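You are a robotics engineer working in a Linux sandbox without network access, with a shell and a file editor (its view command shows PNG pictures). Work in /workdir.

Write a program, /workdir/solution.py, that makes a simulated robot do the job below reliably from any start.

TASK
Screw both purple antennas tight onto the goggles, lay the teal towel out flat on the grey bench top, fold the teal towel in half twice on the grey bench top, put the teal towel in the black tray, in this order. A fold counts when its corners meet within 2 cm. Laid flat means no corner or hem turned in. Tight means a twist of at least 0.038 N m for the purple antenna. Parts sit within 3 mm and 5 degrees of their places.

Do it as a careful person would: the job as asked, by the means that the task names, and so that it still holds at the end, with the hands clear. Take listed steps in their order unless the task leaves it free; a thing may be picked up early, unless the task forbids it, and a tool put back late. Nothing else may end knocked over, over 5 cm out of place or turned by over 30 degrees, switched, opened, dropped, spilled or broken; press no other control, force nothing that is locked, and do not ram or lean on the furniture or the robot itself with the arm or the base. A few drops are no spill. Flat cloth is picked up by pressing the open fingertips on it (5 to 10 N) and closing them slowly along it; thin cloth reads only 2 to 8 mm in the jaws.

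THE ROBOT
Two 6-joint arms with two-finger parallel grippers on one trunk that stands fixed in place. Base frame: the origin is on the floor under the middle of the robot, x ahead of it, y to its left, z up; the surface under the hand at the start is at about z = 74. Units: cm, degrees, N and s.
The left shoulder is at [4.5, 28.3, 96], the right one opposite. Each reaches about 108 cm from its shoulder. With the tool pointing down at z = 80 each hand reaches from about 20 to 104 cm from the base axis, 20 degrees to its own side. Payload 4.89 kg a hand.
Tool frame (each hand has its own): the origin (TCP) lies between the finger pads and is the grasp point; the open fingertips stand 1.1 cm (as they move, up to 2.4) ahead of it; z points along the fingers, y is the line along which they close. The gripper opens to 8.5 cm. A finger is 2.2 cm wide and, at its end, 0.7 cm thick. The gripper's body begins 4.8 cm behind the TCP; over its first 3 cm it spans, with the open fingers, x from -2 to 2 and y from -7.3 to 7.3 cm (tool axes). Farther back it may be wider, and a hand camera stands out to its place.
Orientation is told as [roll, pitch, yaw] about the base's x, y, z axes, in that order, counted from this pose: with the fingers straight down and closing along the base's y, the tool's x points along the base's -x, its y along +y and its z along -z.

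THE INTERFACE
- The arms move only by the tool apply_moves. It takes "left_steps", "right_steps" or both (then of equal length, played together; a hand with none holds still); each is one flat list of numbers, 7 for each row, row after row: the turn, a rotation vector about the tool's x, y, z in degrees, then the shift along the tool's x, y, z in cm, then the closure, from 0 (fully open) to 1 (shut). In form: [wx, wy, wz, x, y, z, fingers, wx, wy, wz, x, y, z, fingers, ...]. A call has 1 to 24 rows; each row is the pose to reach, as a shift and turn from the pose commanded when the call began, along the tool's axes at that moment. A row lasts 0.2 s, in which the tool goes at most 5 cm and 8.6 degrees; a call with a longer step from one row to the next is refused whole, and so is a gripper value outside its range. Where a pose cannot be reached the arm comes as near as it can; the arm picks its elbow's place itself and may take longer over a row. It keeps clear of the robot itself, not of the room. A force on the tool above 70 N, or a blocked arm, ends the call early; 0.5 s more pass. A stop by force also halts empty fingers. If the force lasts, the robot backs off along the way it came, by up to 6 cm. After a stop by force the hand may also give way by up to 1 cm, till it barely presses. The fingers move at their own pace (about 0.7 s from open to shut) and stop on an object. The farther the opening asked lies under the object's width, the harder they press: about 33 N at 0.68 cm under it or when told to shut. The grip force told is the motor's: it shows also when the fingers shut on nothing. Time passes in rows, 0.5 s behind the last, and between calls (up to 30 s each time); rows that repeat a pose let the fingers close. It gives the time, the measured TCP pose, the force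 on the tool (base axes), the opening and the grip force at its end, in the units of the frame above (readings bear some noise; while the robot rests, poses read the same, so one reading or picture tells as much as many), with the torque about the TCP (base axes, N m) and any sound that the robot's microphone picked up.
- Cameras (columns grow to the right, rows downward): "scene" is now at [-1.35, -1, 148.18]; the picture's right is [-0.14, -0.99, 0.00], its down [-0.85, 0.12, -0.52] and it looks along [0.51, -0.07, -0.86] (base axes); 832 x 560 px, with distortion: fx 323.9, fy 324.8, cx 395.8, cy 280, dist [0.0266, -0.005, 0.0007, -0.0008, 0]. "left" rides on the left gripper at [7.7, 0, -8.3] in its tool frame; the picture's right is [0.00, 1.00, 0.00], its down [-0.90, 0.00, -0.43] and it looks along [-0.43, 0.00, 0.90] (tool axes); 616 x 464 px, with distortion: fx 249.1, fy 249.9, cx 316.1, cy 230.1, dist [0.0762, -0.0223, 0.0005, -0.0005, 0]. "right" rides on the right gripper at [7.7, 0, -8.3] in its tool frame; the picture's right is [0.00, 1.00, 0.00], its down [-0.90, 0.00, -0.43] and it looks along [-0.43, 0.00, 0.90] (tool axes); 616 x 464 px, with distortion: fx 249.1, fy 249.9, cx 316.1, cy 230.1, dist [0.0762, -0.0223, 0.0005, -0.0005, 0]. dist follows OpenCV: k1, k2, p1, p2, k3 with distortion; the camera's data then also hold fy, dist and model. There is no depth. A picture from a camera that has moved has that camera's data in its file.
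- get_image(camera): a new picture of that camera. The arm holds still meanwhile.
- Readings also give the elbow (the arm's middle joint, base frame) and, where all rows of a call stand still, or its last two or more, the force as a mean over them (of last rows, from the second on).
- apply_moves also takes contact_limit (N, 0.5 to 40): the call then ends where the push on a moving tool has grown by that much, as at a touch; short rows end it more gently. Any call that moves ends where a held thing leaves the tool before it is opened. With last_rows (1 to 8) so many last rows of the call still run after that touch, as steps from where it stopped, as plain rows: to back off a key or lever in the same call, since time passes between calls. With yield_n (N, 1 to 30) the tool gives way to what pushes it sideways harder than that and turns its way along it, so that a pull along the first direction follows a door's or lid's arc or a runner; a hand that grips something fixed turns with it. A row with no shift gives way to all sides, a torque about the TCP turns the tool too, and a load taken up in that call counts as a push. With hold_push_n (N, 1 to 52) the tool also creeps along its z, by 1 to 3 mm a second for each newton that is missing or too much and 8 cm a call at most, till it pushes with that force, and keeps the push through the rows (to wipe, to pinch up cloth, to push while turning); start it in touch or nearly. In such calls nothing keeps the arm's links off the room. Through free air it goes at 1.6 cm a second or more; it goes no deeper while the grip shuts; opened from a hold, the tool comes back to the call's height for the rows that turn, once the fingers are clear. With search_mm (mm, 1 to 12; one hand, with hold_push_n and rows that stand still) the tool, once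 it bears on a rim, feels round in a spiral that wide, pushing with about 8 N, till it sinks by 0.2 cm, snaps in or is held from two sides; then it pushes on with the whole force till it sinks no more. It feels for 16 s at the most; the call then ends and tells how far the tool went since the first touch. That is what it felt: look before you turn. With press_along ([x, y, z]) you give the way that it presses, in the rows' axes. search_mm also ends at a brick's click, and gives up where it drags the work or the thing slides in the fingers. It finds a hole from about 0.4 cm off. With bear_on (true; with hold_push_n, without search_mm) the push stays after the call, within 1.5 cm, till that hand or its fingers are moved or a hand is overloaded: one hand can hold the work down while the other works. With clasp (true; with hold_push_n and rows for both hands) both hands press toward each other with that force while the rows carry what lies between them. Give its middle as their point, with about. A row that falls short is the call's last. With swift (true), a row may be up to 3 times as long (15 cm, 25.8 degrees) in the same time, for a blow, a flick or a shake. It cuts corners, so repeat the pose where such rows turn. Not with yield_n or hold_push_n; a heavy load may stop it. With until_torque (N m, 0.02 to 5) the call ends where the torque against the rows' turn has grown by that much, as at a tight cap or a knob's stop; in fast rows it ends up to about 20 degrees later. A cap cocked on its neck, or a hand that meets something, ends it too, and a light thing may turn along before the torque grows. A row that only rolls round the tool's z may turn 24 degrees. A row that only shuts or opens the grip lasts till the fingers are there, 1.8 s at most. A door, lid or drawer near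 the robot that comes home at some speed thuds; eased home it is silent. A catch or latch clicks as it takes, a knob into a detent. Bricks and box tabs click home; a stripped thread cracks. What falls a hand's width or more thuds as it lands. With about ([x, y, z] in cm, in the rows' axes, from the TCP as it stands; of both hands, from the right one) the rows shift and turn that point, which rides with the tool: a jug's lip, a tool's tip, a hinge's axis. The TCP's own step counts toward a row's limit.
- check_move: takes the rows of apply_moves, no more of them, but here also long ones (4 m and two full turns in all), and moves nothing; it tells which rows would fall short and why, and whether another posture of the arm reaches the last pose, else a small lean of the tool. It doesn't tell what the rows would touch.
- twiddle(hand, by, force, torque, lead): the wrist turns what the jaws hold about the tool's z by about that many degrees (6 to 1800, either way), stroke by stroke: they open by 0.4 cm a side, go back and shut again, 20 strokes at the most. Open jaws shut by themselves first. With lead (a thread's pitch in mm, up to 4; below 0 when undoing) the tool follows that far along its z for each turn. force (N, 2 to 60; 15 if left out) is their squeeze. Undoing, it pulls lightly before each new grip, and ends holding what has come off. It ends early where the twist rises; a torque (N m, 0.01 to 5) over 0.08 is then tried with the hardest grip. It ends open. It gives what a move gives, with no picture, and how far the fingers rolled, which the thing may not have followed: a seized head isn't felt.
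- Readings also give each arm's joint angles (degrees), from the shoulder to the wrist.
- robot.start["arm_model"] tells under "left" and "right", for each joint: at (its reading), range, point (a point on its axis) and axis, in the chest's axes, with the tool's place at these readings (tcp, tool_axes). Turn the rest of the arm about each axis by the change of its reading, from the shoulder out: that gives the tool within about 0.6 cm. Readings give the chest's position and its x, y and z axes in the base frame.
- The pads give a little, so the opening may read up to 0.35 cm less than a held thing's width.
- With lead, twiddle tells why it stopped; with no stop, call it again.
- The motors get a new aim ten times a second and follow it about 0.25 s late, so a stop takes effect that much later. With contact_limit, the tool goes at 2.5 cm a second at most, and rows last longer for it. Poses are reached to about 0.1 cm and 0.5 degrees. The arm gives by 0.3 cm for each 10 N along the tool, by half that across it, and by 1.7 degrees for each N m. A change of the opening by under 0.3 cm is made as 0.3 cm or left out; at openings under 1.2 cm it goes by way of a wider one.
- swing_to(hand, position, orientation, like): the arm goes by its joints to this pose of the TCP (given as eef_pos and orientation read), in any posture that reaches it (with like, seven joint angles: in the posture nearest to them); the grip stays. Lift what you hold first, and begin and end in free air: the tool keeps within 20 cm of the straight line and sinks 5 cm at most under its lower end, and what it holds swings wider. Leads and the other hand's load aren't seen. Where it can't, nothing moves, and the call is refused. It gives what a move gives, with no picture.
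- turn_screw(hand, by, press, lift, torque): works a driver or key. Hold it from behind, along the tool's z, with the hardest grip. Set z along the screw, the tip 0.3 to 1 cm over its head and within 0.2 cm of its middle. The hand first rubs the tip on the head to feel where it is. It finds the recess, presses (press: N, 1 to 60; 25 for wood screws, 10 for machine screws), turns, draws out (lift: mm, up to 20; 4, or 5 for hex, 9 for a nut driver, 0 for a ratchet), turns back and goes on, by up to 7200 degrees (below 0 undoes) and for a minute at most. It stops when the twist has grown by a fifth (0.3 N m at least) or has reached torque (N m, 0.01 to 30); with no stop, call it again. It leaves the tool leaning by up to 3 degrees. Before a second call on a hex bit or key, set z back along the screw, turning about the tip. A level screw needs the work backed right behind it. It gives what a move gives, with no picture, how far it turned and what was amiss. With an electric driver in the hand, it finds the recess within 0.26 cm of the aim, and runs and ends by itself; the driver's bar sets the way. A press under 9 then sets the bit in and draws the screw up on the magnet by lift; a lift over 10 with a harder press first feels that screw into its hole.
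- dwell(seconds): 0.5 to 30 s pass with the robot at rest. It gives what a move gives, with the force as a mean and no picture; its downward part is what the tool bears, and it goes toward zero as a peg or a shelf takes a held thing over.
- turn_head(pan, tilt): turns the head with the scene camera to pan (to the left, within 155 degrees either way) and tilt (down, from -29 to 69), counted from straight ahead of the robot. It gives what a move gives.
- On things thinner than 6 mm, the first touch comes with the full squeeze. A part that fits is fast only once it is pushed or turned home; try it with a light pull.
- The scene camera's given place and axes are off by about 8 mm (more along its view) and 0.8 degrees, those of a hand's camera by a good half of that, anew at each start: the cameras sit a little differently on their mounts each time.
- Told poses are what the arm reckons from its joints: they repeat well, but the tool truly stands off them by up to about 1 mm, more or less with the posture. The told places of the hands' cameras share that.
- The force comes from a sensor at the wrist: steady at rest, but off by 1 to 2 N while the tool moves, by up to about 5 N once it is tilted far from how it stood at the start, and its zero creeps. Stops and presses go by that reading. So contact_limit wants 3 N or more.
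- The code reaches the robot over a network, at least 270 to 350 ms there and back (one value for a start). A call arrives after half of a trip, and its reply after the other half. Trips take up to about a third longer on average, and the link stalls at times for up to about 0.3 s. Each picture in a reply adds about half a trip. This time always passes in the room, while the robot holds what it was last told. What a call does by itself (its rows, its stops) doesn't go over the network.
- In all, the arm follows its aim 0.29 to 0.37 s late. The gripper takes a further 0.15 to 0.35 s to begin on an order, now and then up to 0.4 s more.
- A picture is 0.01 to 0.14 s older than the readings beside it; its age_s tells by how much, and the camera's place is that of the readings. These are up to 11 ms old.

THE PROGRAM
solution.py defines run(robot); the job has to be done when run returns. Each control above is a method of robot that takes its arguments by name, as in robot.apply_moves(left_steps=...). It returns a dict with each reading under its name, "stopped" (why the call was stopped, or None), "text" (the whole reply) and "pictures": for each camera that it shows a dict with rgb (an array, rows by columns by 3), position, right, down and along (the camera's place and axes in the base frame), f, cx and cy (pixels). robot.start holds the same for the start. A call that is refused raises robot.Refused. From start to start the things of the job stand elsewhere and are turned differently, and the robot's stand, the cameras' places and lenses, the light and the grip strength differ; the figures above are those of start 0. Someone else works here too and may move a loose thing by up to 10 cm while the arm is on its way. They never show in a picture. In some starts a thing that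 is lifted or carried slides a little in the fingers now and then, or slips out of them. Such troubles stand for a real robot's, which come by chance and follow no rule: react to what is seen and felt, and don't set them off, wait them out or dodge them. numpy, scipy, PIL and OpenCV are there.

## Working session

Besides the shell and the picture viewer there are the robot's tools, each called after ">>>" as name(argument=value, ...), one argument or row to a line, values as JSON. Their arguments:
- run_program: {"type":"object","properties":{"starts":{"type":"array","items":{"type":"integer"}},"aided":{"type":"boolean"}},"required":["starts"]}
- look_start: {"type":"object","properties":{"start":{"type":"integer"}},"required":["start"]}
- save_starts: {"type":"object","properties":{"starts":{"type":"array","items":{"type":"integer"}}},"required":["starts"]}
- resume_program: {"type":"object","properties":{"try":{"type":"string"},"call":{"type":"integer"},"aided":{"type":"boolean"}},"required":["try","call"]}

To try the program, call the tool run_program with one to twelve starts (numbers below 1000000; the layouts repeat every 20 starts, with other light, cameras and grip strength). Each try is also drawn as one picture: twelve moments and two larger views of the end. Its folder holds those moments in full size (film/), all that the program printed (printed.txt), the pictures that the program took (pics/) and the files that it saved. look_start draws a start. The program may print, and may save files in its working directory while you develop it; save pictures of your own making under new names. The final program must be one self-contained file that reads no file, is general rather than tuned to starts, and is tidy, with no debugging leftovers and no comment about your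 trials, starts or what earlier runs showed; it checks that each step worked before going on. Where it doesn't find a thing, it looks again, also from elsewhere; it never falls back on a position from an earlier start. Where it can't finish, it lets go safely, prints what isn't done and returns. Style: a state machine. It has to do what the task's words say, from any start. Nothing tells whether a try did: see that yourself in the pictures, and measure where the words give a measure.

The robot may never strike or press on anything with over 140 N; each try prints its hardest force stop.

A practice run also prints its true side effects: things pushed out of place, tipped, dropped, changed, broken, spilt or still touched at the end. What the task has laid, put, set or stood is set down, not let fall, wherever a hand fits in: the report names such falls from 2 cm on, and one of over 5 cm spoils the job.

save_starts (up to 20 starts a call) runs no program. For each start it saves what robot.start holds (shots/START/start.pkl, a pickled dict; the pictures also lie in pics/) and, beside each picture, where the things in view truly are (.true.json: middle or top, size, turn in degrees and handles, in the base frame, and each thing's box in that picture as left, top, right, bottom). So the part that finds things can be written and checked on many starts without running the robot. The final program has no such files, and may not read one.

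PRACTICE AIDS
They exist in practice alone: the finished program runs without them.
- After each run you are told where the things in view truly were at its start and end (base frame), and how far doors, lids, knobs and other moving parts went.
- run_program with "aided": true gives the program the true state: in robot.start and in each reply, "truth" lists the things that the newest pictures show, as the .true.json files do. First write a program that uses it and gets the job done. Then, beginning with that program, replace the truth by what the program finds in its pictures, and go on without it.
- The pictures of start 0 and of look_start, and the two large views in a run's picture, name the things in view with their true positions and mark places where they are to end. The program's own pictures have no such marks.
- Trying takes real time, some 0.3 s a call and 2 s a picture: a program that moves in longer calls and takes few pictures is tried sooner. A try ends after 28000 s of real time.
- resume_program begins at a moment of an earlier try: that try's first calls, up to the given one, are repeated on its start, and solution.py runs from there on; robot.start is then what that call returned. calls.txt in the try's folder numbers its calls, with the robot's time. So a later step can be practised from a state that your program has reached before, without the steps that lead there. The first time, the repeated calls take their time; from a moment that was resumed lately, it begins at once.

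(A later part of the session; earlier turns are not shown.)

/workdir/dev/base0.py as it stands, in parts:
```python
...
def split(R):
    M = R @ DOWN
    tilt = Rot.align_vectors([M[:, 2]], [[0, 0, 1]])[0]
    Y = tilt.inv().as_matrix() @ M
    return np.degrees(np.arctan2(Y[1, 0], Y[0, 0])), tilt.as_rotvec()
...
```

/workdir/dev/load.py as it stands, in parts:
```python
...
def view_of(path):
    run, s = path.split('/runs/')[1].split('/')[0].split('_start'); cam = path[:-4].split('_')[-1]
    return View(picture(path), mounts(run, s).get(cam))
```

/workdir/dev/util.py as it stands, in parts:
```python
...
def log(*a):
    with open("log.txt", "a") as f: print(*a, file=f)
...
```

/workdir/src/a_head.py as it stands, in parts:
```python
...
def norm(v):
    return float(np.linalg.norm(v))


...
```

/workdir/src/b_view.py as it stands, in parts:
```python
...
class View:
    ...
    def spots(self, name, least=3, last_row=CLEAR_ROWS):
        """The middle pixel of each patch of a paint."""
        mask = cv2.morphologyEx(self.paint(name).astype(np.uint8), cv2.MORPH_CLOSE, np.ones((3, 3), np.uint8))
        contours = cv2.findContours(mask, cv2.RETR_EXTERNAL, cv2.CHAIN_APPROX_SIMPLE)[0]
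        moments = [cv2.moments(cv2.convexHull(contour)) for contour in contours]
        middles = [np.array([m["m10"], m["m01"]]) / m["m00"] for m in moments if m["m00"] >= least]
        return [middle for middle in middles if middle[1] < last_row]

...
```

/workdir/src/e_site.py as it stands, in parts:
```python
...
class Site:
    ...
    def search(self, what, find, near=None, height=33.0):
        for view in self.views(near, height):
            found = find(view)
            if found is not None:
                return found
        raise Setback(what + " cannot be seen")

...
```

```bash
cd /workdir; for d in runs/052_start*; do echo "== $d $(head -1 $d/log.txt | cut -c1-70)"; grep -E "^(FOLD1|START|GRIP|HANG|UNDER|LAID|FOLD2|END)" $d/log.txt | grep -v "UNDER Ln" | sed -e 's/(True.*//; s/(False.*//' | cut -c1-130; done
```

```text
== runs/052_start0 variant 9 {'s': 0.5, 'bite': 1.5, 'depth': 3.8, 'push': 1.0} 37.0 7.59
FOLD1 Ln(-0.4 21.3 0.8) Lf(-0.5 21.1 0.3) Rn(0.5 -21.5 0.9) Rf(0.2 -22.7 0.3) m44.0 (0.53, 75.9)
START C(-0.3 0.3 0.3) D(-0.1 0.4 0.8) B(-42.9 0.6 0.9) A(-44.1 0.3 0.3) max 44.0 (0.53, 75.9) F 1.0
GRIP C(-1.4 1.1 0.3) D(-1.4 1.5 0.8) B(-42.8 0.6 3.7) A(-43.3 0.5 2.8) max 42.0 (0.47, 79.7) F 1.6
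HANG C(1.5 -0.8 6.8) D(2.2 0.1 7.8) B(0.2 0.6 48.9) A(-0.3 0.2 48.0) max 2.5 (0.07, 123.7) F 4.1
UNDER C(10.7 -1.9 1.0) D(13.1 -1.8 0.3) B(19.3 0.6 11.6) A(18.8 0.2 10.8) max 9.0 (0.28, 86.5) F 1.7
LAID C(-0.4 -0.2 0.6) D(2.0 -0.1 0.3) B(1.4 1.0 3.3) A(0.9 0.7 2.5) max 2.4 (0.26, 78.6) F 2.2
FOLD2 C(-0.4 -0.0 0.7) D(1.9 -0.0 0.3) B(0.5 0.1 2.4) A(0.7 -0.0 1.4) max 2.3 (0.26, 78.0) F 1.1
HANG C(1.8 13.8 38.7) D(1.0 12.5 36.6) B(4.2 14.3 39.3) A(2.0 12.9 38.1) max 3.7 (0.09, 113.3) F 1.0
END C(-0.2 1.3 1.9) D(2.4 1.0 0.7) B(0.3 1.1 3.9) A(0.4 1.1 2.3) max 2.5 (0.24, 78.4) F 0.5
== runs/052_start1 variant 8 {'s': 0.5, 'bite': 2.0, 'depth': 3.8, 'push': 1.0} 37.0 -16.
FOLD1 Ln(0.0 21.3 0.9) Lf(-0.3 21.1 0.3) Rn(-0.3 -21.3 1.1) Rf(-0.5 -22.2 0.3) m43.5 (0.51, 76.0)
START C(-0.4 0.9 0.3) D(-0.2 1.2 0.9) B(-42.8 0.7 1.1) A(-43.7 0.5 0.3) max 43.5 (0.51, 76.0) F 0.5
GRIP C(-2.0 1.4 0.3) D(-1.9 1.7 0.9) B(-42.9 1.4 2.2) A(-43.3 1.0 1.4) max 41.4 (0.45, 79.7) F 3.0
HANG C(5.0 -3.0 8.1) D(4.4 -4.4 9.1) B(-0.7 -0.4 47.5) A(-1.2 -0.8 47.0) max 6.7 (0.08, 123.7) F 2.2
UNDER C(11.5 -3.2 0.3) D(17.4 -3.7 2.2) B(18.3 -0.2 10.2) A(17.8 -0.7 9.7) max 7.4 (0.27, 86.5) F 0.5
LAID C(-0.6 -0.3 0.3) D(5.4 -0.9 1.6) B(0.7 0.6 2.0) A(0.3 0.2 1.5) max 6.0 (0.26, 78.4) F 1.2
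FOLD2 C(-0.7 0.1 0.3) D(4.1 -1.2 0.6) B(0.1 1.0 1.5) A(-0.1 0.3 0.8) max 5.0 (0.27, 79.2) F 1.0
== runs/052_start10 variant 1 {'s': -0.3, 'bite': 1.5, 'depth': 3.8, 'push': 1.0} 39.2 0.1
FOLD1 Ln(1.6 21.6 1.3) Lf(1.8 21.9 0.3) Rn(-1.7 -21.4 1.1) Rf(-2.2 -21.7 0.6) m43.8 (0.52, 76.0)
START C(0.3 -0.1 0.3) D(-0.0 -0.3 1.3) B(-43.1 0.9 1.1) A(-43.5 0.5 0.6) max 43.8 (0.52, 76.0) F 0.9
GRIP C(-1.2 0.4 0.3) D(-1.7 0.2 1.3) B(-42.6 0.4 2.6) A(-42.9 0.4 2.9) max 41.6 (0.45, 79.7) F 4.9
HANG C(3.9 -0.5 8.0) D(4.2 -1.7 8.4) B(-0.5 -0.4 47.9) A(-0.8 -0.3 48.3) max 5.2 (0.08, 123.7) F 0.7
UNDER C(12.5 -0.4 1.2) D(14.3 -2.3 0.3) B(18.7 -0.3 10.7) A(18.4 -0.3 11.1) max 6.2 (0.26, 86.3) F 0.8
LAID C(-1.2 0.8 0.8) D(0.7 -1.2 0.3) B(0.7 0.1 2.4) A(0.4 0.2 2.8) max 2.8 (0.25, 78.9) F 1.6
FOLD2 C(-1.2 2.1 1.0) D(0.5 -0.0 0.3) B(-0.3 0.5 2.3) A(-0.6 1.4 2.1) max 2.7 (0.26, 78.4) F 1.2
HANG C(1.5 13.3 35.1) D(2.4 13.4 35.0) B(4.0 14.1 37.7) A(2.1 15.2 36.6) max 2.6 (0.1, 111.7) F 0.6
END C(-0.2 2.2 0.7) D(1.7 0.8 0.7) B(-0.5 2.0 3.9) A(0.4 0.9 1.2) max 2.4 (0.24, 79.9) F 0.7
== runs/052_start11 variant 2 {'s': -0.3, 'bite': 2.0, 'depth': 3.8, 'push': 1.0} 39.2 -11
== runs/052_start13 variant 3 {'s': -0.3, 'bite': 1.5, 'depth': 3.8, 'push': 1.0} 37.0 -0.
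== runs/052_start15 variant 4 {'s': -0.3, 'bite': 2.0, 'depth': 3.8, 'push': 1.0} 37.0 3.8
== runs/052_start16 variant 5 {'s': -0.3, 'bite': 1.5, 'depth': 3.8, 'push': 1.0} 37.0 -7.
FOLD1 Ln(0.6 21.1 1.6) Lf(0.6 21.9 0.3) Rn(-0.4 -21.4 1.0) Rf(-0.7 -21.7 0.4) m43.6 (0.52, 76.1)
START C(0.3 0.5 0.3) D(-0.5 0.6 1.6) B(-43.0 0.9 1.0) A(-43.3 0.6 0.4) max 43.6 (0.52, 76.1) F 0.5
GRIP C(-1.4 0.9 0.3) D(-2.0 1.2 1.5) B(-42.8 0.1 3.8) A(-42.6 0.5 3.3) max 41.5 (0.45, 79.7) F 5.3
HANG C(3.7 -0.7 8.2) D(4.9 -0.9 9.2) B(-0.5 -0.9 49.2) A(-0.3 -0.6 48.6) max 5.4 (0.08, 124.1) F 1.4
UNDER C(12.9 0.3 0.3) D(17.4 -0.9 0.3) B(18.3 -0.7 11.8) A(18.5 -0.5 11.2) max 5.7 (0.26, 86.7) F 0.6
LAID C(-0.3 0.4 0.3) D(4.1 -0.9 0.3) B(0.3 -0.2 3.5) A(0.6 -0.0 2.9) max 4.6 (0.26, 79.2) F 0.4
FOLD2 C(-0.2 1.8 0.3) D(4.0 0.1 0.3) B(-0.1 -0.4 2.2) A(-0.4 0.8 1.3) max 4.5 (0.27, 78.6) F 1.0
HANG C(1.3 12.5 38.0) D(2.1 12.5 36.4) B(3.2 14.5 40.6) A(2.1 13.0 39.5) max 2.8 (0.1, 114.6) F 0.2
END C(1.7 1.1 0.7) D(4.9 0.6 1.0) B(0.1 -0.2 3.5) A(0.6 0.1 2.2) max 4.9 (0.23, 79.6) F 0.2
== runs/052_start17 variant 6 {'s': 0.5, 'bite': 2.0, 'depth': 3.8, 'push': 1.0} 37.0 -8.5
FOLD1 Ln(0.9 21.5 0.8) Lf(0.5 21.2 0.3) Rn(-1.1 -21.0 1.6) Rf(-0.8 -22.5 0.6) m44.0 (0.51, 76.0)
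START C(-0.4 -0.0 0.3) D(-0.1 0.3 0.8) B(-42.6 -0.1 1.6) A(-44.1 0.2 0.6) max 44.0 (0.51, 76.0) F 0.5
GRIP C(-1.9 0.5 0.3) D(-1.6 1.1 0.7) B(-42.6 0.5 3.2) A(-42.5 0.8 3.6) max 41.1 (0.46, 79.6) F 1.5
HANG C(6.1 -2.5 9.2) D(5.8 -1.1 8.2) B(-0.1 -0.3 48.7) A(-0.3 -0.1 48.9) max 6.8 (0.08, 124.0) F 1.5
UNDER C(13.3 -2.3 1.1) D(13.8 -1.0 0.6) B(18.8 -0.2 11.4) A(18.6 0.0 11.6) max 5.9 (0.26, 86.7) F 0.5
LAID C(-0.4 -0.3 0.5) D(0.2 0.9 0.3) B(1.2 0.7 3.1) A(1.1 0.9 3.4) max 1.9 (0.25, 78.6) F 1.2
FOLD2 C(-0.5 0.8 0.6) D(0.2 2.0 0.3) B(1.1 0.2 2.3) A(0.6 1.6 2.8) max 2.0 (0.26, 77.9) F 0.9
HANG C(2.2 13.5 37.7) D(1.5 13.2 36.9) B(2.9 14.3 37.4) A(3.1 15.5 37.2) max 2.8 (0.1, 111.7) F 0.4
END C(-0.7 2.0 1.1) D(-0.2 2.7 0.7) B(0.5 0.9 2.1) A(-0.8 2.2 2.5) max 1.8 (0.24, 78.9) F 0.9
== runs/052_start3 variant 0 {'s': -0.3, 'bite': 2.0, 'depth': 3.8, 'push': 1.0} 37.0 -6.
FOLD1 Ln(1.5 21.7 0.9) Lf(1.2 22.2 0.3) Rn(-1.5 -20.9 1.4) Rf(-1.4 -21.4 0.3) m43.7 (0.52, 75.9)
START C(0.2 0.1 0.3) D(-0.2 0.5 0.9) B(-42.9 -0.1 1.4) A(-43.4 0.1 0.3) max 43.7 (0.52, 75.9) F 0.7
GRIP C(-1.1 0.6 0.3) D(-1.6 0.8 0.9) B(-42.8 0.0 2.8) A(-42.7 0.8 1.5) max 41.7 (0.46, 79.7) F 6.5
HANG C(4.0 -0.3 8.1) D(4.6 -0.0 8.8) B(-1.0 -0.7 48.1) A(-0.9 -0.4 46.7) max 5.6 (0.08, 123.6) F 3.4
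UNDER C(11.7 0.5 0.4) D(16.3 -0.5 0.4) B(18.0 -0.7 10.9) A(18.1 -0.3 9.5) max 6.4 (0.27, 86.6) F 2.8
LAID C(-0.5 0.1 0.3) D(4.1 -0.9 0.4) B(0.5 0.2 2.6) A(0.6 0.5 1.2) max 4.7 (0.27, 78.9) F 2.5
FOLD2 C(-0.5 1.0 0.3) D(3.9 -0.4 0.3) B(0.0 0.1 1.4) A(0.1 0.2 0.5) max 4.6 (0.27, 78.3) F 0.8
== runs/052_start6 variant 11 {'s': 0.5, 'bite': 1.5, 'depth': 3.8, 'push': 1.0} 37.0 2.7
FOLD1 Ln(2.5 20.7 2.9) Lf(2.7 18.9 0.3) Rn(-2.1 -20.8 0.9) Rf(-2.5 -22.1 0.5) m43.1 (0.53, 76.9)
START C(-1.7 2.3 0.3) D(0.0 1.9 2.9) B(-41.7 1.3 0.9) A(-43.0 1.0 0.5) max 43.1 (0.53, 76.9) F 0.8
GRIP C(-3.7 2.3 0.3) D(-1.8 2.0 2.1) B(-41.8 1.0 4.0) A(-42.8 0.5 3.4) max 41.1 (0.45, 79.9) F 1.3
HANG C(-1.7 0.8 8.2) D(3.1 0.1 7.1) B(0.4 0.2 49.9) A(-0.9 -0.9 48.7) max 4.9 (0.06, 124.4) F 1.5
UNDER C(11.6 -1.7 2.5) D(13.8 -1.3 0.3) B(19.3 0.3 12.6) A(18.0 -0.8 11.4) max 8.0 (0.28, 87.2) F 1.0
LAID C(-1.3 -0.4 1.2) D(1.2 0.5 0.2) B(1.5 0.7 4.4) A(0.1 -0.3 3.1) max 3.0 (0.27, 79.6) F 1.4
FOLD2 C(-1.0 1.1 2.0) D(1.3 1.4 0.3) B(1.0 -0.4 2.8) A(-0.5 0.1 2.3) max 2.5 (0.27, 78.4) F 0.9
== runs/052_start7 variant 10 {'s': 0.5, 'bite': 2.0, 'depth': 3.8, 'push': 1.0} 37.0 1.8
FOLD1 Ln(1.0 20.9 1.7) Lf(0.5 21.2 0.3) Rn(-0.7 -21.4 1.1) Rf(-0.8 -22.5 0.8) m43.7 (0.52, 76.0)
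START C(0.1 0.1 0.3) D(-0.2 0.6 1.7) B(-42.6 -0.0 1.1) A(-43.7 -0.1 0.8) max 43.7 (0.52, 76.0) F 0.9
GRIP C(-1.4 0.7 0.3) D(-1.6 1.3 1.6) B(-42.6 -0.3 3.5) A(-42.9 -0.1 2.9) max 41.4 (0.46, 79.6) F 2.8
HANG C(4.8 -2.5 8.6) D(5.5 -2.2 9.0) B(-0.8 -0.9 48.5) A(-0.9 -0.8 48.1) max 6.6 (0.07, 123.8) F 2.6
UNDER C(13.5 -1.9 0.3) D(15.6 -2.5 0.3) B(18.2 -0.6 11.2) A(18.1 -0.5 10.8) max 4.9 (0.26, 86.5) F 1.4
LAID C(-0.6 0.0 0.3) D(1.6 -0.5 0.3) B(0.6 0.2 2.9) A(0.4 0.3 2.5) max 2.3 (0.26, 78.7) F 1.3
FOLD2 C(-0.6 1.0 0.3) D(1.5 0.3 0.3) B(-0.4 0.6 1.7) A(-0.8 2.6 1.6) max 3.3 (0.25, 78.3) F 1.4
HANG C(2.1 13.5 38.0) D(1.7 12.9 36.7) B(3.7 13.8 38.8) A(2.6 14.5 38.4) max 2.2 (0.1, 112.8) F 0.6
END C(0.0 1.6 0.7) D(1.6 1.3 0.8) B(-0.2 1.1 2.3) A(-1.0 2.6 2.4) max 3.0 (0.23, 78.7) F 0.5
== runs/052_start9 variant 7 {'s': 0.5, 'bite': 1.5, 'depth': 3.8, 'push': 1.0} 37.0 5.02
FOLD1 Ln(0.0 21.1 0.9) Lf(-0.6 20.8 0.3) Rn(0.3 -21.2 1.0) Rf(0.2 -22.8 0.3) m43.9 (0.53, 76.0)
START C(-0.4 -0.2 0.3) D(-0.2 0.4 0.9) B(-42.5 0.4 1.0) A(-44.1 0.3 0.3) max 43.9 (0.53, 76.0) F 0.7
GRIP C(-2.2 0.4 0.3) D(-1.8 1.2 0.9) B(-42.7 0.9 3.4) A(-43.6 0.4 2.3) max 41.8 (0.45, 79.8) F 1.9
HANG C(2.4 -3.5 7.9) D(3.1 -1.8 7.2) B(0.3 0.3 48.7) A(-0.5 -0.4 47.6) max 4.3 (0.07, 123.8) F 1.3
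UNDER C(11.1 -3.8 0.6) D(13.1 -2.3 0.3) B(19.2 0.4 11.3) A(18.3 -0.3 10.3) max 9.1 (0.28, 86.6) F 0.5
LAID C(-0.6 -0.2 0.8) D(1.5 1.3 0.3) B(1.3 0.9 3.1) A(0.4 0.2 2.1) max 2.6 (0.26, 78.2) F 0.3
FOLD2 C(-0.9 1.2 0.5) D(1.2 2.4 0.3) B(0.7 0.4 1.7) A(-0.4 0.5 0.7) max 2.5 (0.26, 78.3) F 1.0
```

```bash
cd /workdir; ls runs/055_start2/pics | head -60 | tr '\n' ' '; cat dev/mont.py | head -30; cat dev/load.py; grep -h "^STATE [12]" runs/052_start*/log.txt | cut -c1-120
```

```text
000_left.json 000_left.png 000_right.json 000_right.png 000_scene.json 000_scene.png 003_left.json 003_left.png 005_right.json 005_right.png 009_right.json 009_right.png 012_right.json 012_right.png 015_right.json 015_right.png 017_right.json 017_right.png 024_right.json 024_right.png 026_right.json 026_right.png 042_right.json 042_right.png 045_right.json 045_right.png 061_right.json 061_right.png 064_right.json 064_right.png 070_right.json 070_right.png 074_right.json 074_right.png 076_right.json 076_right.png 114_right.json 114_right.png 117_right.json 117_right.png 119_right.json 119_right.png 121_right.json 121_right.png 123_right.json 123_right.png 126_right.json 126_right.png 141_right.json 141_right.png 143_right.json 143_right.png 157_right.json 157_right.png 159_right.json 159_right.png 168_right.json 168_right.png 171_right.json 171_right.png import cv2,glob,numpy as np,sys,os
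# usage: mont.py out cols scale files...
out,cols,sc=sys.argv[1],int(sys.argv[2]),float(sys.argv[3])
ims=[]
for f in sys.argv[4:]:
    im=cv2.imread(f); im=cv2.resize(im,(int(616*sc),int(464*sc)),interpolation=cv2.INTER_AREA)
    cv2.putText(im,(f.split("_start")[-1].split("/")[0]+":" if "_start" in f else "")+os.path.basename(f)[:-4],(3,14),0,0.5,(0,255,255),1); ims.append(im)
while len(ims)%cols: ims.append(ims[0]*0)
cv2.imwrite(out,np.vstack([np.hstack(ims[i:i+cols]) for i in range(0,len(ims),cols)]))
import glob, json, sys, os, pickle
import numpy as np, cv2
from PIL import Image
G = {}
for f in sorted(glob.glob('/workdir/src/[a-y]_*.py')): exec(open(f).read(), G)
G['log'] = print
globals().update({k: v for k, v in G.items() if not k.startswith('__')})
def picture(path):
    d = json.load(open(path[:-4] + '.json')); d = d.get('camera', d) if isinstance(d.get('camera'), dict) else d
    d['rgb'] = np.array(Image.open(path).convert('RGB')); return d
def pics(run, s):
    return sorted(f for f in glob.glob(f'/workdir/runs/{run}_start{s}/pics/*.png') if not os.path.basename(f).startswith('000'))
def mounts(run, s):
    m = {}
    for l in open(f'/workdir/runs/{run}_start{s}/log.txt'):
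        if l.startswith('mount'): m[l.split()[1]] = np.array(l.split('[')[1].split(']')[0].split(), float)
    return m
def view_of(path):
    run, s = path.split('/runs/')[1].split('/')[0].split('_start'); cam = path[:-4].split('_')[-1]
    return View(picture(path), mounts(run, s).get(cam))
STATE 1 t 142 sides [44.1 15.4 44.2 14.8] misfit 0.5 creased 0.3 area 662 [1.0, 1.0]
STATE 2 t 205 sides [21.4 15.2 23.3 15.2] misfit 0.8 creased 0.4 area 335 []
STATE 1 t 233 sides [43.6 15.6 43.9 15.2] misfit 0.7 creased 0.0 area 665 [1.0, 1.0]
STATE 2 t 299 sides [20.8 15.8 24.1 14.5] misfit 1.8 creased 9.8 area 329 []
STATE 1 t 160 sides [15.4 44.4 14.9 43.3] misfit 0.4 creased 0.5 area 661 [1.0, 1.0]
STATE 2 t 222 sides [15.2 20.5 14.9 23.4] misfit 1.6 creased 3.1 area 324 []
STATE 1 t 152 sides [15.4 44.3 15.4 43.2] misfit 0.5 creased 0.0 area 665 [1.0, 1.0]
STATE 2 t 210 sides [15.2 20.8 17.3 23.1] misfit 1.7 creased 5.2 area 349 []
STATE 1 t 149 sides [15.  44.4 15.  43.8] misfit 0.4 creased 0.0 area 659 [1.0, 1.0]
STATE 2 t 213 sides [15.7 20.6 15.1 23.1] misfit 0.9 creased 3.4 area 334 []
STATE 1 t 190 sides [14.9 44.3 15.3 43.2] misfit 0.4 creased 0.0 area 658 [1.0, 1.0]
STATE 2 t 255 sides [15.3 21.  17.3 23.3] misfit 1.4 creased 11.6 area 354 []
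STATE 1 t 244 sides [15.9 44.2 16.3 42.9] misfit 1.2 creased 20.2 area 684 [1.0, 1.0]
STATE 2 t 302 sides [15.3 21.1 16.3 23.3] misfit 1.6 creased 3.4 area 345 []
STATE 1 t 157 sides [15.4 44.6 15.3 43.3] misfit 0.5 creased 0.0 area 668 [1.0, 1.0]
STATE 2 t 222 sides [15.1 21.  15.6 22.8] misfit 0.9 creased 2.2 area 332 []
STATE 1 t 251 sides [15.6 44.1 15.3 43.9] misfit 0.6 creased 6.0 area 672 [1.0, 1.0]
STATE 2 t 312 sides [20.8 15.4 23.8 15.6] misfit 1.6 creased 0.8 area 339 []
```

```bash
cd /workdir; cd runs/055_start2/pics; python3 /workdir/dev/mont.py /workdir/v/m.png 3 0.75 070_right.png 074_right.png 076_right.png 168_right.png 171_right.png $(ls *_right.png | tail -1); ls | tail -12 | tr '\n' ' '
```

```text
157_right.json 157_right.png 159_right.json 159_right.png 168_right.json 168_right.png 171_right.json 171_right.png 174_right.json 174_right.png 180_right.json 180_right.png 
```

View /workdir/v/m.png

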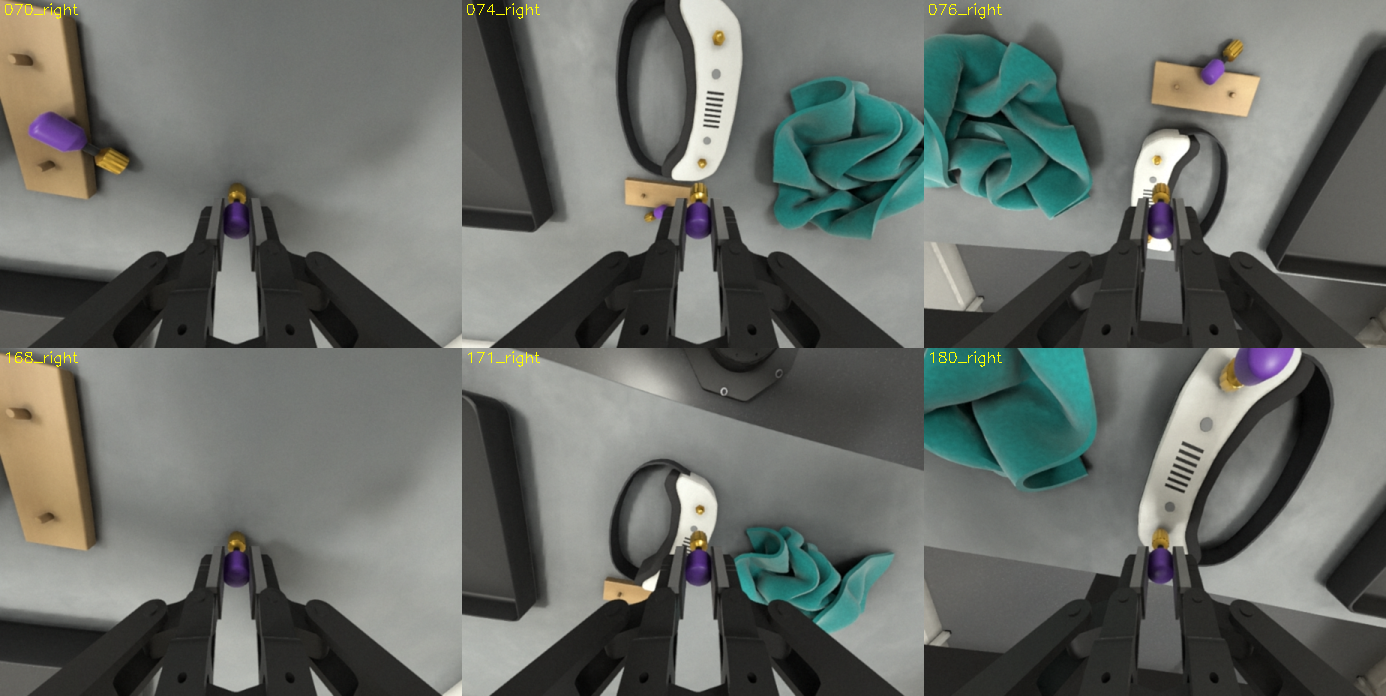

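```bash
cd /workdir; cat > dev/t9.py <<'E'
exec(open('/workdir/dev/load.py').read())
for s, ids in ((2, (70, 74, 76, 168, 171, 174, 180)),):
    for i in ids:
        v = view_of(f'/workdir/runs/055_start{s}/pics/{i:03d}_right.png')
        print(i, [p.round(1) for p in v.spots("purple", 200, 340) if p[1] > 260], [p.round(1) for p in v.spots("gold", 60, 320) if p[1] > 240])
E
python3 dev/t9.py
```

```text
70 [array([314.8, 292.5])] [array([316., 258.])]
74 [array([263.6, 282.1]), array([314.5, 293.5])] [array([249.1, 289.7]), array([315.4, 257.1])]
76 [array([315.3, 293.7])] [array([315.7, 258.2])]
168 [array([314.8, 293.2])] [array([315.4, 258.3])]
171 [array([313.9, 292.5])] [array([314.9, 257.5])]
174 [array([315.5, 293.2])] [array([315.1, 257.2])]
180 [array([315.3, 290.4])] [array([314.9, 254.7])]
```

```bash
cd /workdir; cat > dev/t10.py <<'E'
import glob, re, ast, numpy as np
rows=[]
for f in sorted(glob.glob('/workdir/runs/0[45]*_start*/log.txt')):
    last=None
    for l in open(f):
        if l.startswith('LOOK'):
            try: last=ast.literal_eval(l[l.index('(['):].strip())
            except Exception: last=None
        if l.startswith('STATE 0') and last:
            m=re.search(r'sides \[(.*?)\] misfit (\S+) creased (\S+) area (\S+)', l)
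            if m and float(m[4])>1150:
                c=np.array(last[0]); d=sorted(np.linalg.norm(c[i,:2]-c[j,:2]) for i in range(4) for j in range(i))
                rows.append((last[1], last[2], float(m[4]), float(m[2]), float(m[3]), sorted(map(float,m[1].split())), np.round(d[:4],1).tolist(), round(c[:,2].max()-74,1), f.split('/')[3]))
print(len(rows))
ok=[r for r in rows if r[2]>1223 and r[3]<1.4 and r[4]<2]
print("accepted", len(ok), "open", np.percentile([r[0] for r in ok],[0,10,50]), "top", np.percentile([r[1] for r in ok],[50,90,100]), "cz", np.percentile([r[7] for r in ok],[50,90,100]))
for r in sorted(rows, key=lambda r:-r[0]):
    if r not in ok: print(r[0], r[1], "A%.0f m%.1f c%.1f"%r[2:5], r[6], r[7], r[8])
E
python3 dev/t10.py | head -90
```

```text
192
accepted 95 open [0.95  0.964 0.98 ] top [75.  75.3 76.5] cz [0.7 1.2 2.5]
0.99 75.4 A1261 m1.1 c2.6 [28.9, 29.2, 42.6, 43.7] 1.4 043_start6
0.99 75.0 A1258 m0.9 c2.0 [29.2, 29.5, 42.7, 43.8] 1.0 045_start6
0.99 75.2 A1259 m1.0 c3.4 [29.1, 29.3, 42.7, 43.7] 1.2 046_start6
0.98 75.1 A1245 m1.4 c0.0 [28.8, 29.4, 42.3, 43.6] 1.1 041_start16
0.98 75.2 A1252 m0.9 c2.3 [29.0, 29.2, 42.6, 43.9] 1.2 042_start6
0.98 75.8 A1252 m2.8 c0.0 [25.8, 29.1, 41.5, 42.6] 1.2 042_start9
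0.98 76.5 A1246 m1.7 c0.8 [28.5, 29.2, 42.0, 43.9] 2.5 043_start0
0.98 75.0 A1253 m1.9 c0.1 [27.3, 29.1, 41.8, 42.6] 0.9 044_start9
0.98 74.9 A1248 m1.4 c0.0 [28.7, 29.6, 41.9, 43.7] 0.9 045_start13
0.98 76.1 A1257 m1.9 c0.4 [27.0, 29.5, 41.8, 42.8] 0.8 046_start16
0.98 75.1 A1248 m1.5 c0.0 [28.5, 29.0, 42.4, 43.7] 1.1 048_start9
0.98 74.8 A1250 m1.4 c0.0 [29.1, 29.2, 42.3, 43.9] 0.7 052_start7
0.98 75.5 A1252 m2.4 c0.0 [26.8, 29.0, 41.3, 42.4] 1.5 052_start9
0.97 75.1 A1254 m1.4 c0.0 [28.9, 29.3, 42.4, 43.7] 1.1 040_start9
0.97 75.1 A1241 m1.3 c3.4 [28.6, 29.4, 42.3, 43.7] 1.1 041_start15
0.97 76.2 A1231 m2.3 c1.8 [27.1, 29.3, 41.9, 42.2] 2.2 042_start0
0.97 75.2 A1236 m1.4 c0.4 [28.7, 28.7, 42.3, 43.6] 0.8 042_start11
0.97 75.8 A1242 m1.6 c0.0 [26.8, 29.3, 41.5, 42.0] 1.8 043_start1
0.97 74.7 A1247 m1.4 c0.4 [28.8, 29.4, 42.2, 43.8] 0.6 043_start10
0.97 74.9 A1243 m1.1 c3.1 [28.7, 29.1, 42.7, 43.9] 0.3 044_start15
0.97 75.2 A1240 m1.4 c0.0 [28.6, 29.5, 42.0, 43.5] 1.2 044_start16
0.97 74.8 A1243 m1.5 c0.0 [28.8, 29.0, 42.0, 43.7] 0.6 044_start9
0.97 76.0 A1247 m1.7 c0.4 [28.4, 29.4, 42.0, 43.8] 2.0 045_start0
0.97 74.7 A1240 m1.5 c0.1 [28.8, 29.2, 42.1, 43.9] 0.7 045_start10
0.97 74.9 A1250 m1.5 c0.1 [29.0, 29.5, 42.0, 43.8] 0.9 046_start10
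0.97 75.2 A1236 m1.4 c2.3 [28.6, 29.2, 41.9, 43.6] 1.2 046_start15
0.97 74.7 A1251 m1.4 c0.0 [28.8, 29.5, 42.0, 43.8] 0.6 046_start7
0.97 75.4 A1232 m1.4 c0.0 [28.4, 29.2, 41.7, 43.8] 1.4 048_start13
0.97 75.6 A1233 m1.5 c0.4 [28.6, 29.0, 42.2, 43.8] 1.5 048_start9
0.96 75.9 A1243 m2.6 c0.2 [26.4, 29.1, 41.9, 42.3] 0.6 040_start7
0.96 76.2 A1220 m2.6 c0.0 [25.4, 29.3, 41.3, 41.3] 2.2 041_start1
0.96 76.6 A1241 m1.9 c1.4 [28.3, 29.2, 41.4, 43.8] 2.6 041_start11
0.96 75.7 A1227 m1.7 c1.3 [28.4, 29.4, 41.8, 43.9] 1.7 042_start11
0.96 75.9 A1231 m2.0 c0.4 [26.5, 29.2, 40.2, 42.4] 0.9 042_start11
0.96 76.0 A1236 m1.6 c4.8 [26.8, 29.1, 41.4, 42.5] 0.9 042_start6
0.96 76.2 A1220 m2.4 c4.1 [27.7, 29.2, 42.2, 43.8] 2.2 043_start15
0.96 75.1 A1227 m1.4 c0.0 [27.9, 29.3, 41.7, 43.7] 0.8 043_start17
0.96 76.1 A1236 m1.9 c2.4 [26.7, 29.4, 42.0, 42.7] 2.1 043_start6
0.96 75.2 A1225 m1.4 c0.2 [27.4, 29.6, 42.1, 43.2] 1.2 044_start11
0.96 75.5 A1244 m2.3 c2.8 [26.0, 29.3, 41.4, 42.7] 0.7 044_start6
0.96 76.4 A1229 m2.4 c0.9 [27.7, 29.0, 42.0, 43.8] 2.4 046_start0
0.96 75.1 A1231 m1.4 c0.1 [28.3, 29.3, 41.8, 43.9] 0.4 046_start11
0.96 75.3 A1223 m1.6 c0.8 [28.5, 28.9, 41.7, 43.5] 0.3 048_start11
0.96 77.0 A1223 m2.2 c2.5 [27.2, 29.2, 41.5, 43.8] 3.0 048_start6
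0.96 76.0 A1249 m2.6 c0.1 [26.0, 29.4, 41.7, 42.4] 0.5 048_start7
0.96 75.0 A1234 m1.6 c0.0 [28.6, 29.3, 41.9, 43.7] 1.0 049_start13
0.96 75.6 A1215 m2.1 c2.8 [28.3, 28.7, 41.9, 43.4] 1.3 049_start16
0.96 75.3 A1225 m1.6 c0.0 [28.5, 29.2, 41.7, 43.7] 1.3 049_start3
0.96 75.1 A1244 m1.4 c0.0 [29.0, 29.1, 42.2, 43.9] 0.7 049_start7
0.96 75.4 A1228 m1.4 c2.4 [28.0, 28.8, 42.7, 43.5] 0.3 052_start11
0.96 75.1 A1212 m1.6 c0.0 [27.4, 29.4, 41.7, 43.6] 1.1 052_start13
0.96 77.8 A1238 m1.6 c1.4 [25.6, 29.1, 42.2, 43.7] 0.8 052_start15
0.96 76.4 A1235 m1.4 c2.9 [27.7, 29.6, 41.7, 43.7] 2.4 052_start15
0.96 75.2 A1231 m1.4 c3.7 [27.8, 29.5, 42.1, 43.6] 0.8 052_start6
0.95 75.9 A1235 m2.6 c0.1 [25.1, 29.5, 41.3, 42.4] 0.9 040_start3
0.95 76.4 A1218 m2.8 c6.4 [25.7, 29.4, 41.6, 41.8] 2.4 041_start16
0.95 75.0 A1223 m1.4 c1.4 [27.8, 29.2, 42.2, 43.7] 1.0 041_start6
0.95 75.9 A1208 m2.0 c0.8 [26.6, 28.9, 39.8, 42.2] 0.5 042_start11
0.95 75.2 A1223 m1.2 c0.4 [28.3, 28.9, 42.4, 43.6] 0.3 042_start6
0.95 76.7 A1219 m1.7 c1.8 [27.0, 28.7, 40.7, 43.8] 2.7 042_start7
0.95 76.4 A1207 m3.2 c1.8 [27.5, 29.3, 41.7, 43.7] 2.3 044_start1
0.95 76.5 A1221 m3.3 c4.9 [23.2, 29.4, 41.6, 41.8] 1.0 046_start15
0.95 76.4 A1224 m2.3 c0.9 [27.4, 29.2, 42.0, 43.7] 2.4 048_start1
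0.95 75.9 A1216 m2.3 c0.2 [25.6, 29.5, 40.0, 41.9] 0.3 048_start11
0.95 75.6 A1231 m1.4 c0.4 [27.9, 29.1, 42.4, 43.7] 0.9 048_start11
0.95 75.5 A1220 m1.6 c0.0 [28.2, 29.0, 42.1, 43.9] 1.0 048_start17
0.95 76.0 A1217 m2.2 c1.6 [28.3, 28.9, 41.7, 43.6] 2.0 049_start0
0.95 76.7 A1227 m1.8 c0.4 [25.7, 29.0, 42.3, 43.1] 0.8 049_start0
0.95 76.6 A1205 m2.1 c2.2 [28.0, 28.8, 41.6, 43.8] 2.6 049_start0
0.95 75.5 A1220 m1.5 c0.4 [28.1, 28.5, 41.8, 43.7] 1.3 049_start13
0.95 75.3 A1216 m1.3 c0.9 [28.1, 29.4, 41.2, 43.9] 1.0 049_start15
0.95 75.7 A1220 m1.4 c0.0 [27.9, 29.0, 42.1, 43.6] 0.7 049_start3
0.95 76.1 A1219 m2.4 c21.7 [28.3, 29.3, 41.9, 43.6] 1.7 049_start6
0.95 75.9 A1214 m1.9 c0.7 [26.7, 29.3, 39.9, 41.8] 0.6 052_start11
0.95 75.8 A1222 m1.9 c1.2 [28.5, 29.0, 42.0, 43.6] 1.3 052_start13
0.94 76.6 A1211 m3.2 c9.2 [27.9, 29.2, 41.5, 43.7] 2.5 041_start16
0.94 76.3 A1205 m3.0 c2.8 [27.2, 29.2, 41.8, 43.7] 2.3 042_start1
0.94 76.5 A1196 m2.9 c1.9 [27.9, 28.7, 41.2, 43.7] 2.5 045_start1
0.94 75.1 A1219 m1.8 c0.0 [27.6, 29.5, 41.3, 43.7] 0.7 045_start3
0.94 76.5 A1206 m3.0 c1.7 [25.7, 29.0, 41.5, 41.9] 2.5 046_start1
0.94 75.0 A1210 m1.6 c0.3 [27.4, 29.2, 41.5, 43.4] 0.5 049_start11
0.94 77.0 A1208 m1.1 c1.9 [24.5, 29.2, 41.0, 42.5] 1.3 049_start6
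0.94 76.4 A1211 m2.7 c2.2 [27.6, 29.3, 41.6, 43.6] 2.4 052_start1
0.94 75.6 A1206 m1.7 c0.8 [28.3, 28.7, 41.7, 43.8] 0.9 052_start11
0.94 76.6 A1193 m2.9 c6.4 [28.3, 28.8, 41.1, 43.5] 2.6 052_start13
0.93 76.4 A1186 m3.4 c8.6 [27.4, 29.0, 41.4, 43.8] 2.4 040_start1
0.93 77.1 A1204 m3.5 c11.4 [26.4, 29.1, 39.2, 41.3] 3.1 041_start3
0.93 76.5 A1187 m2.6 c8.1 [26.6, 29.2, 41.8, 43.6] 2.0 045_start6
```

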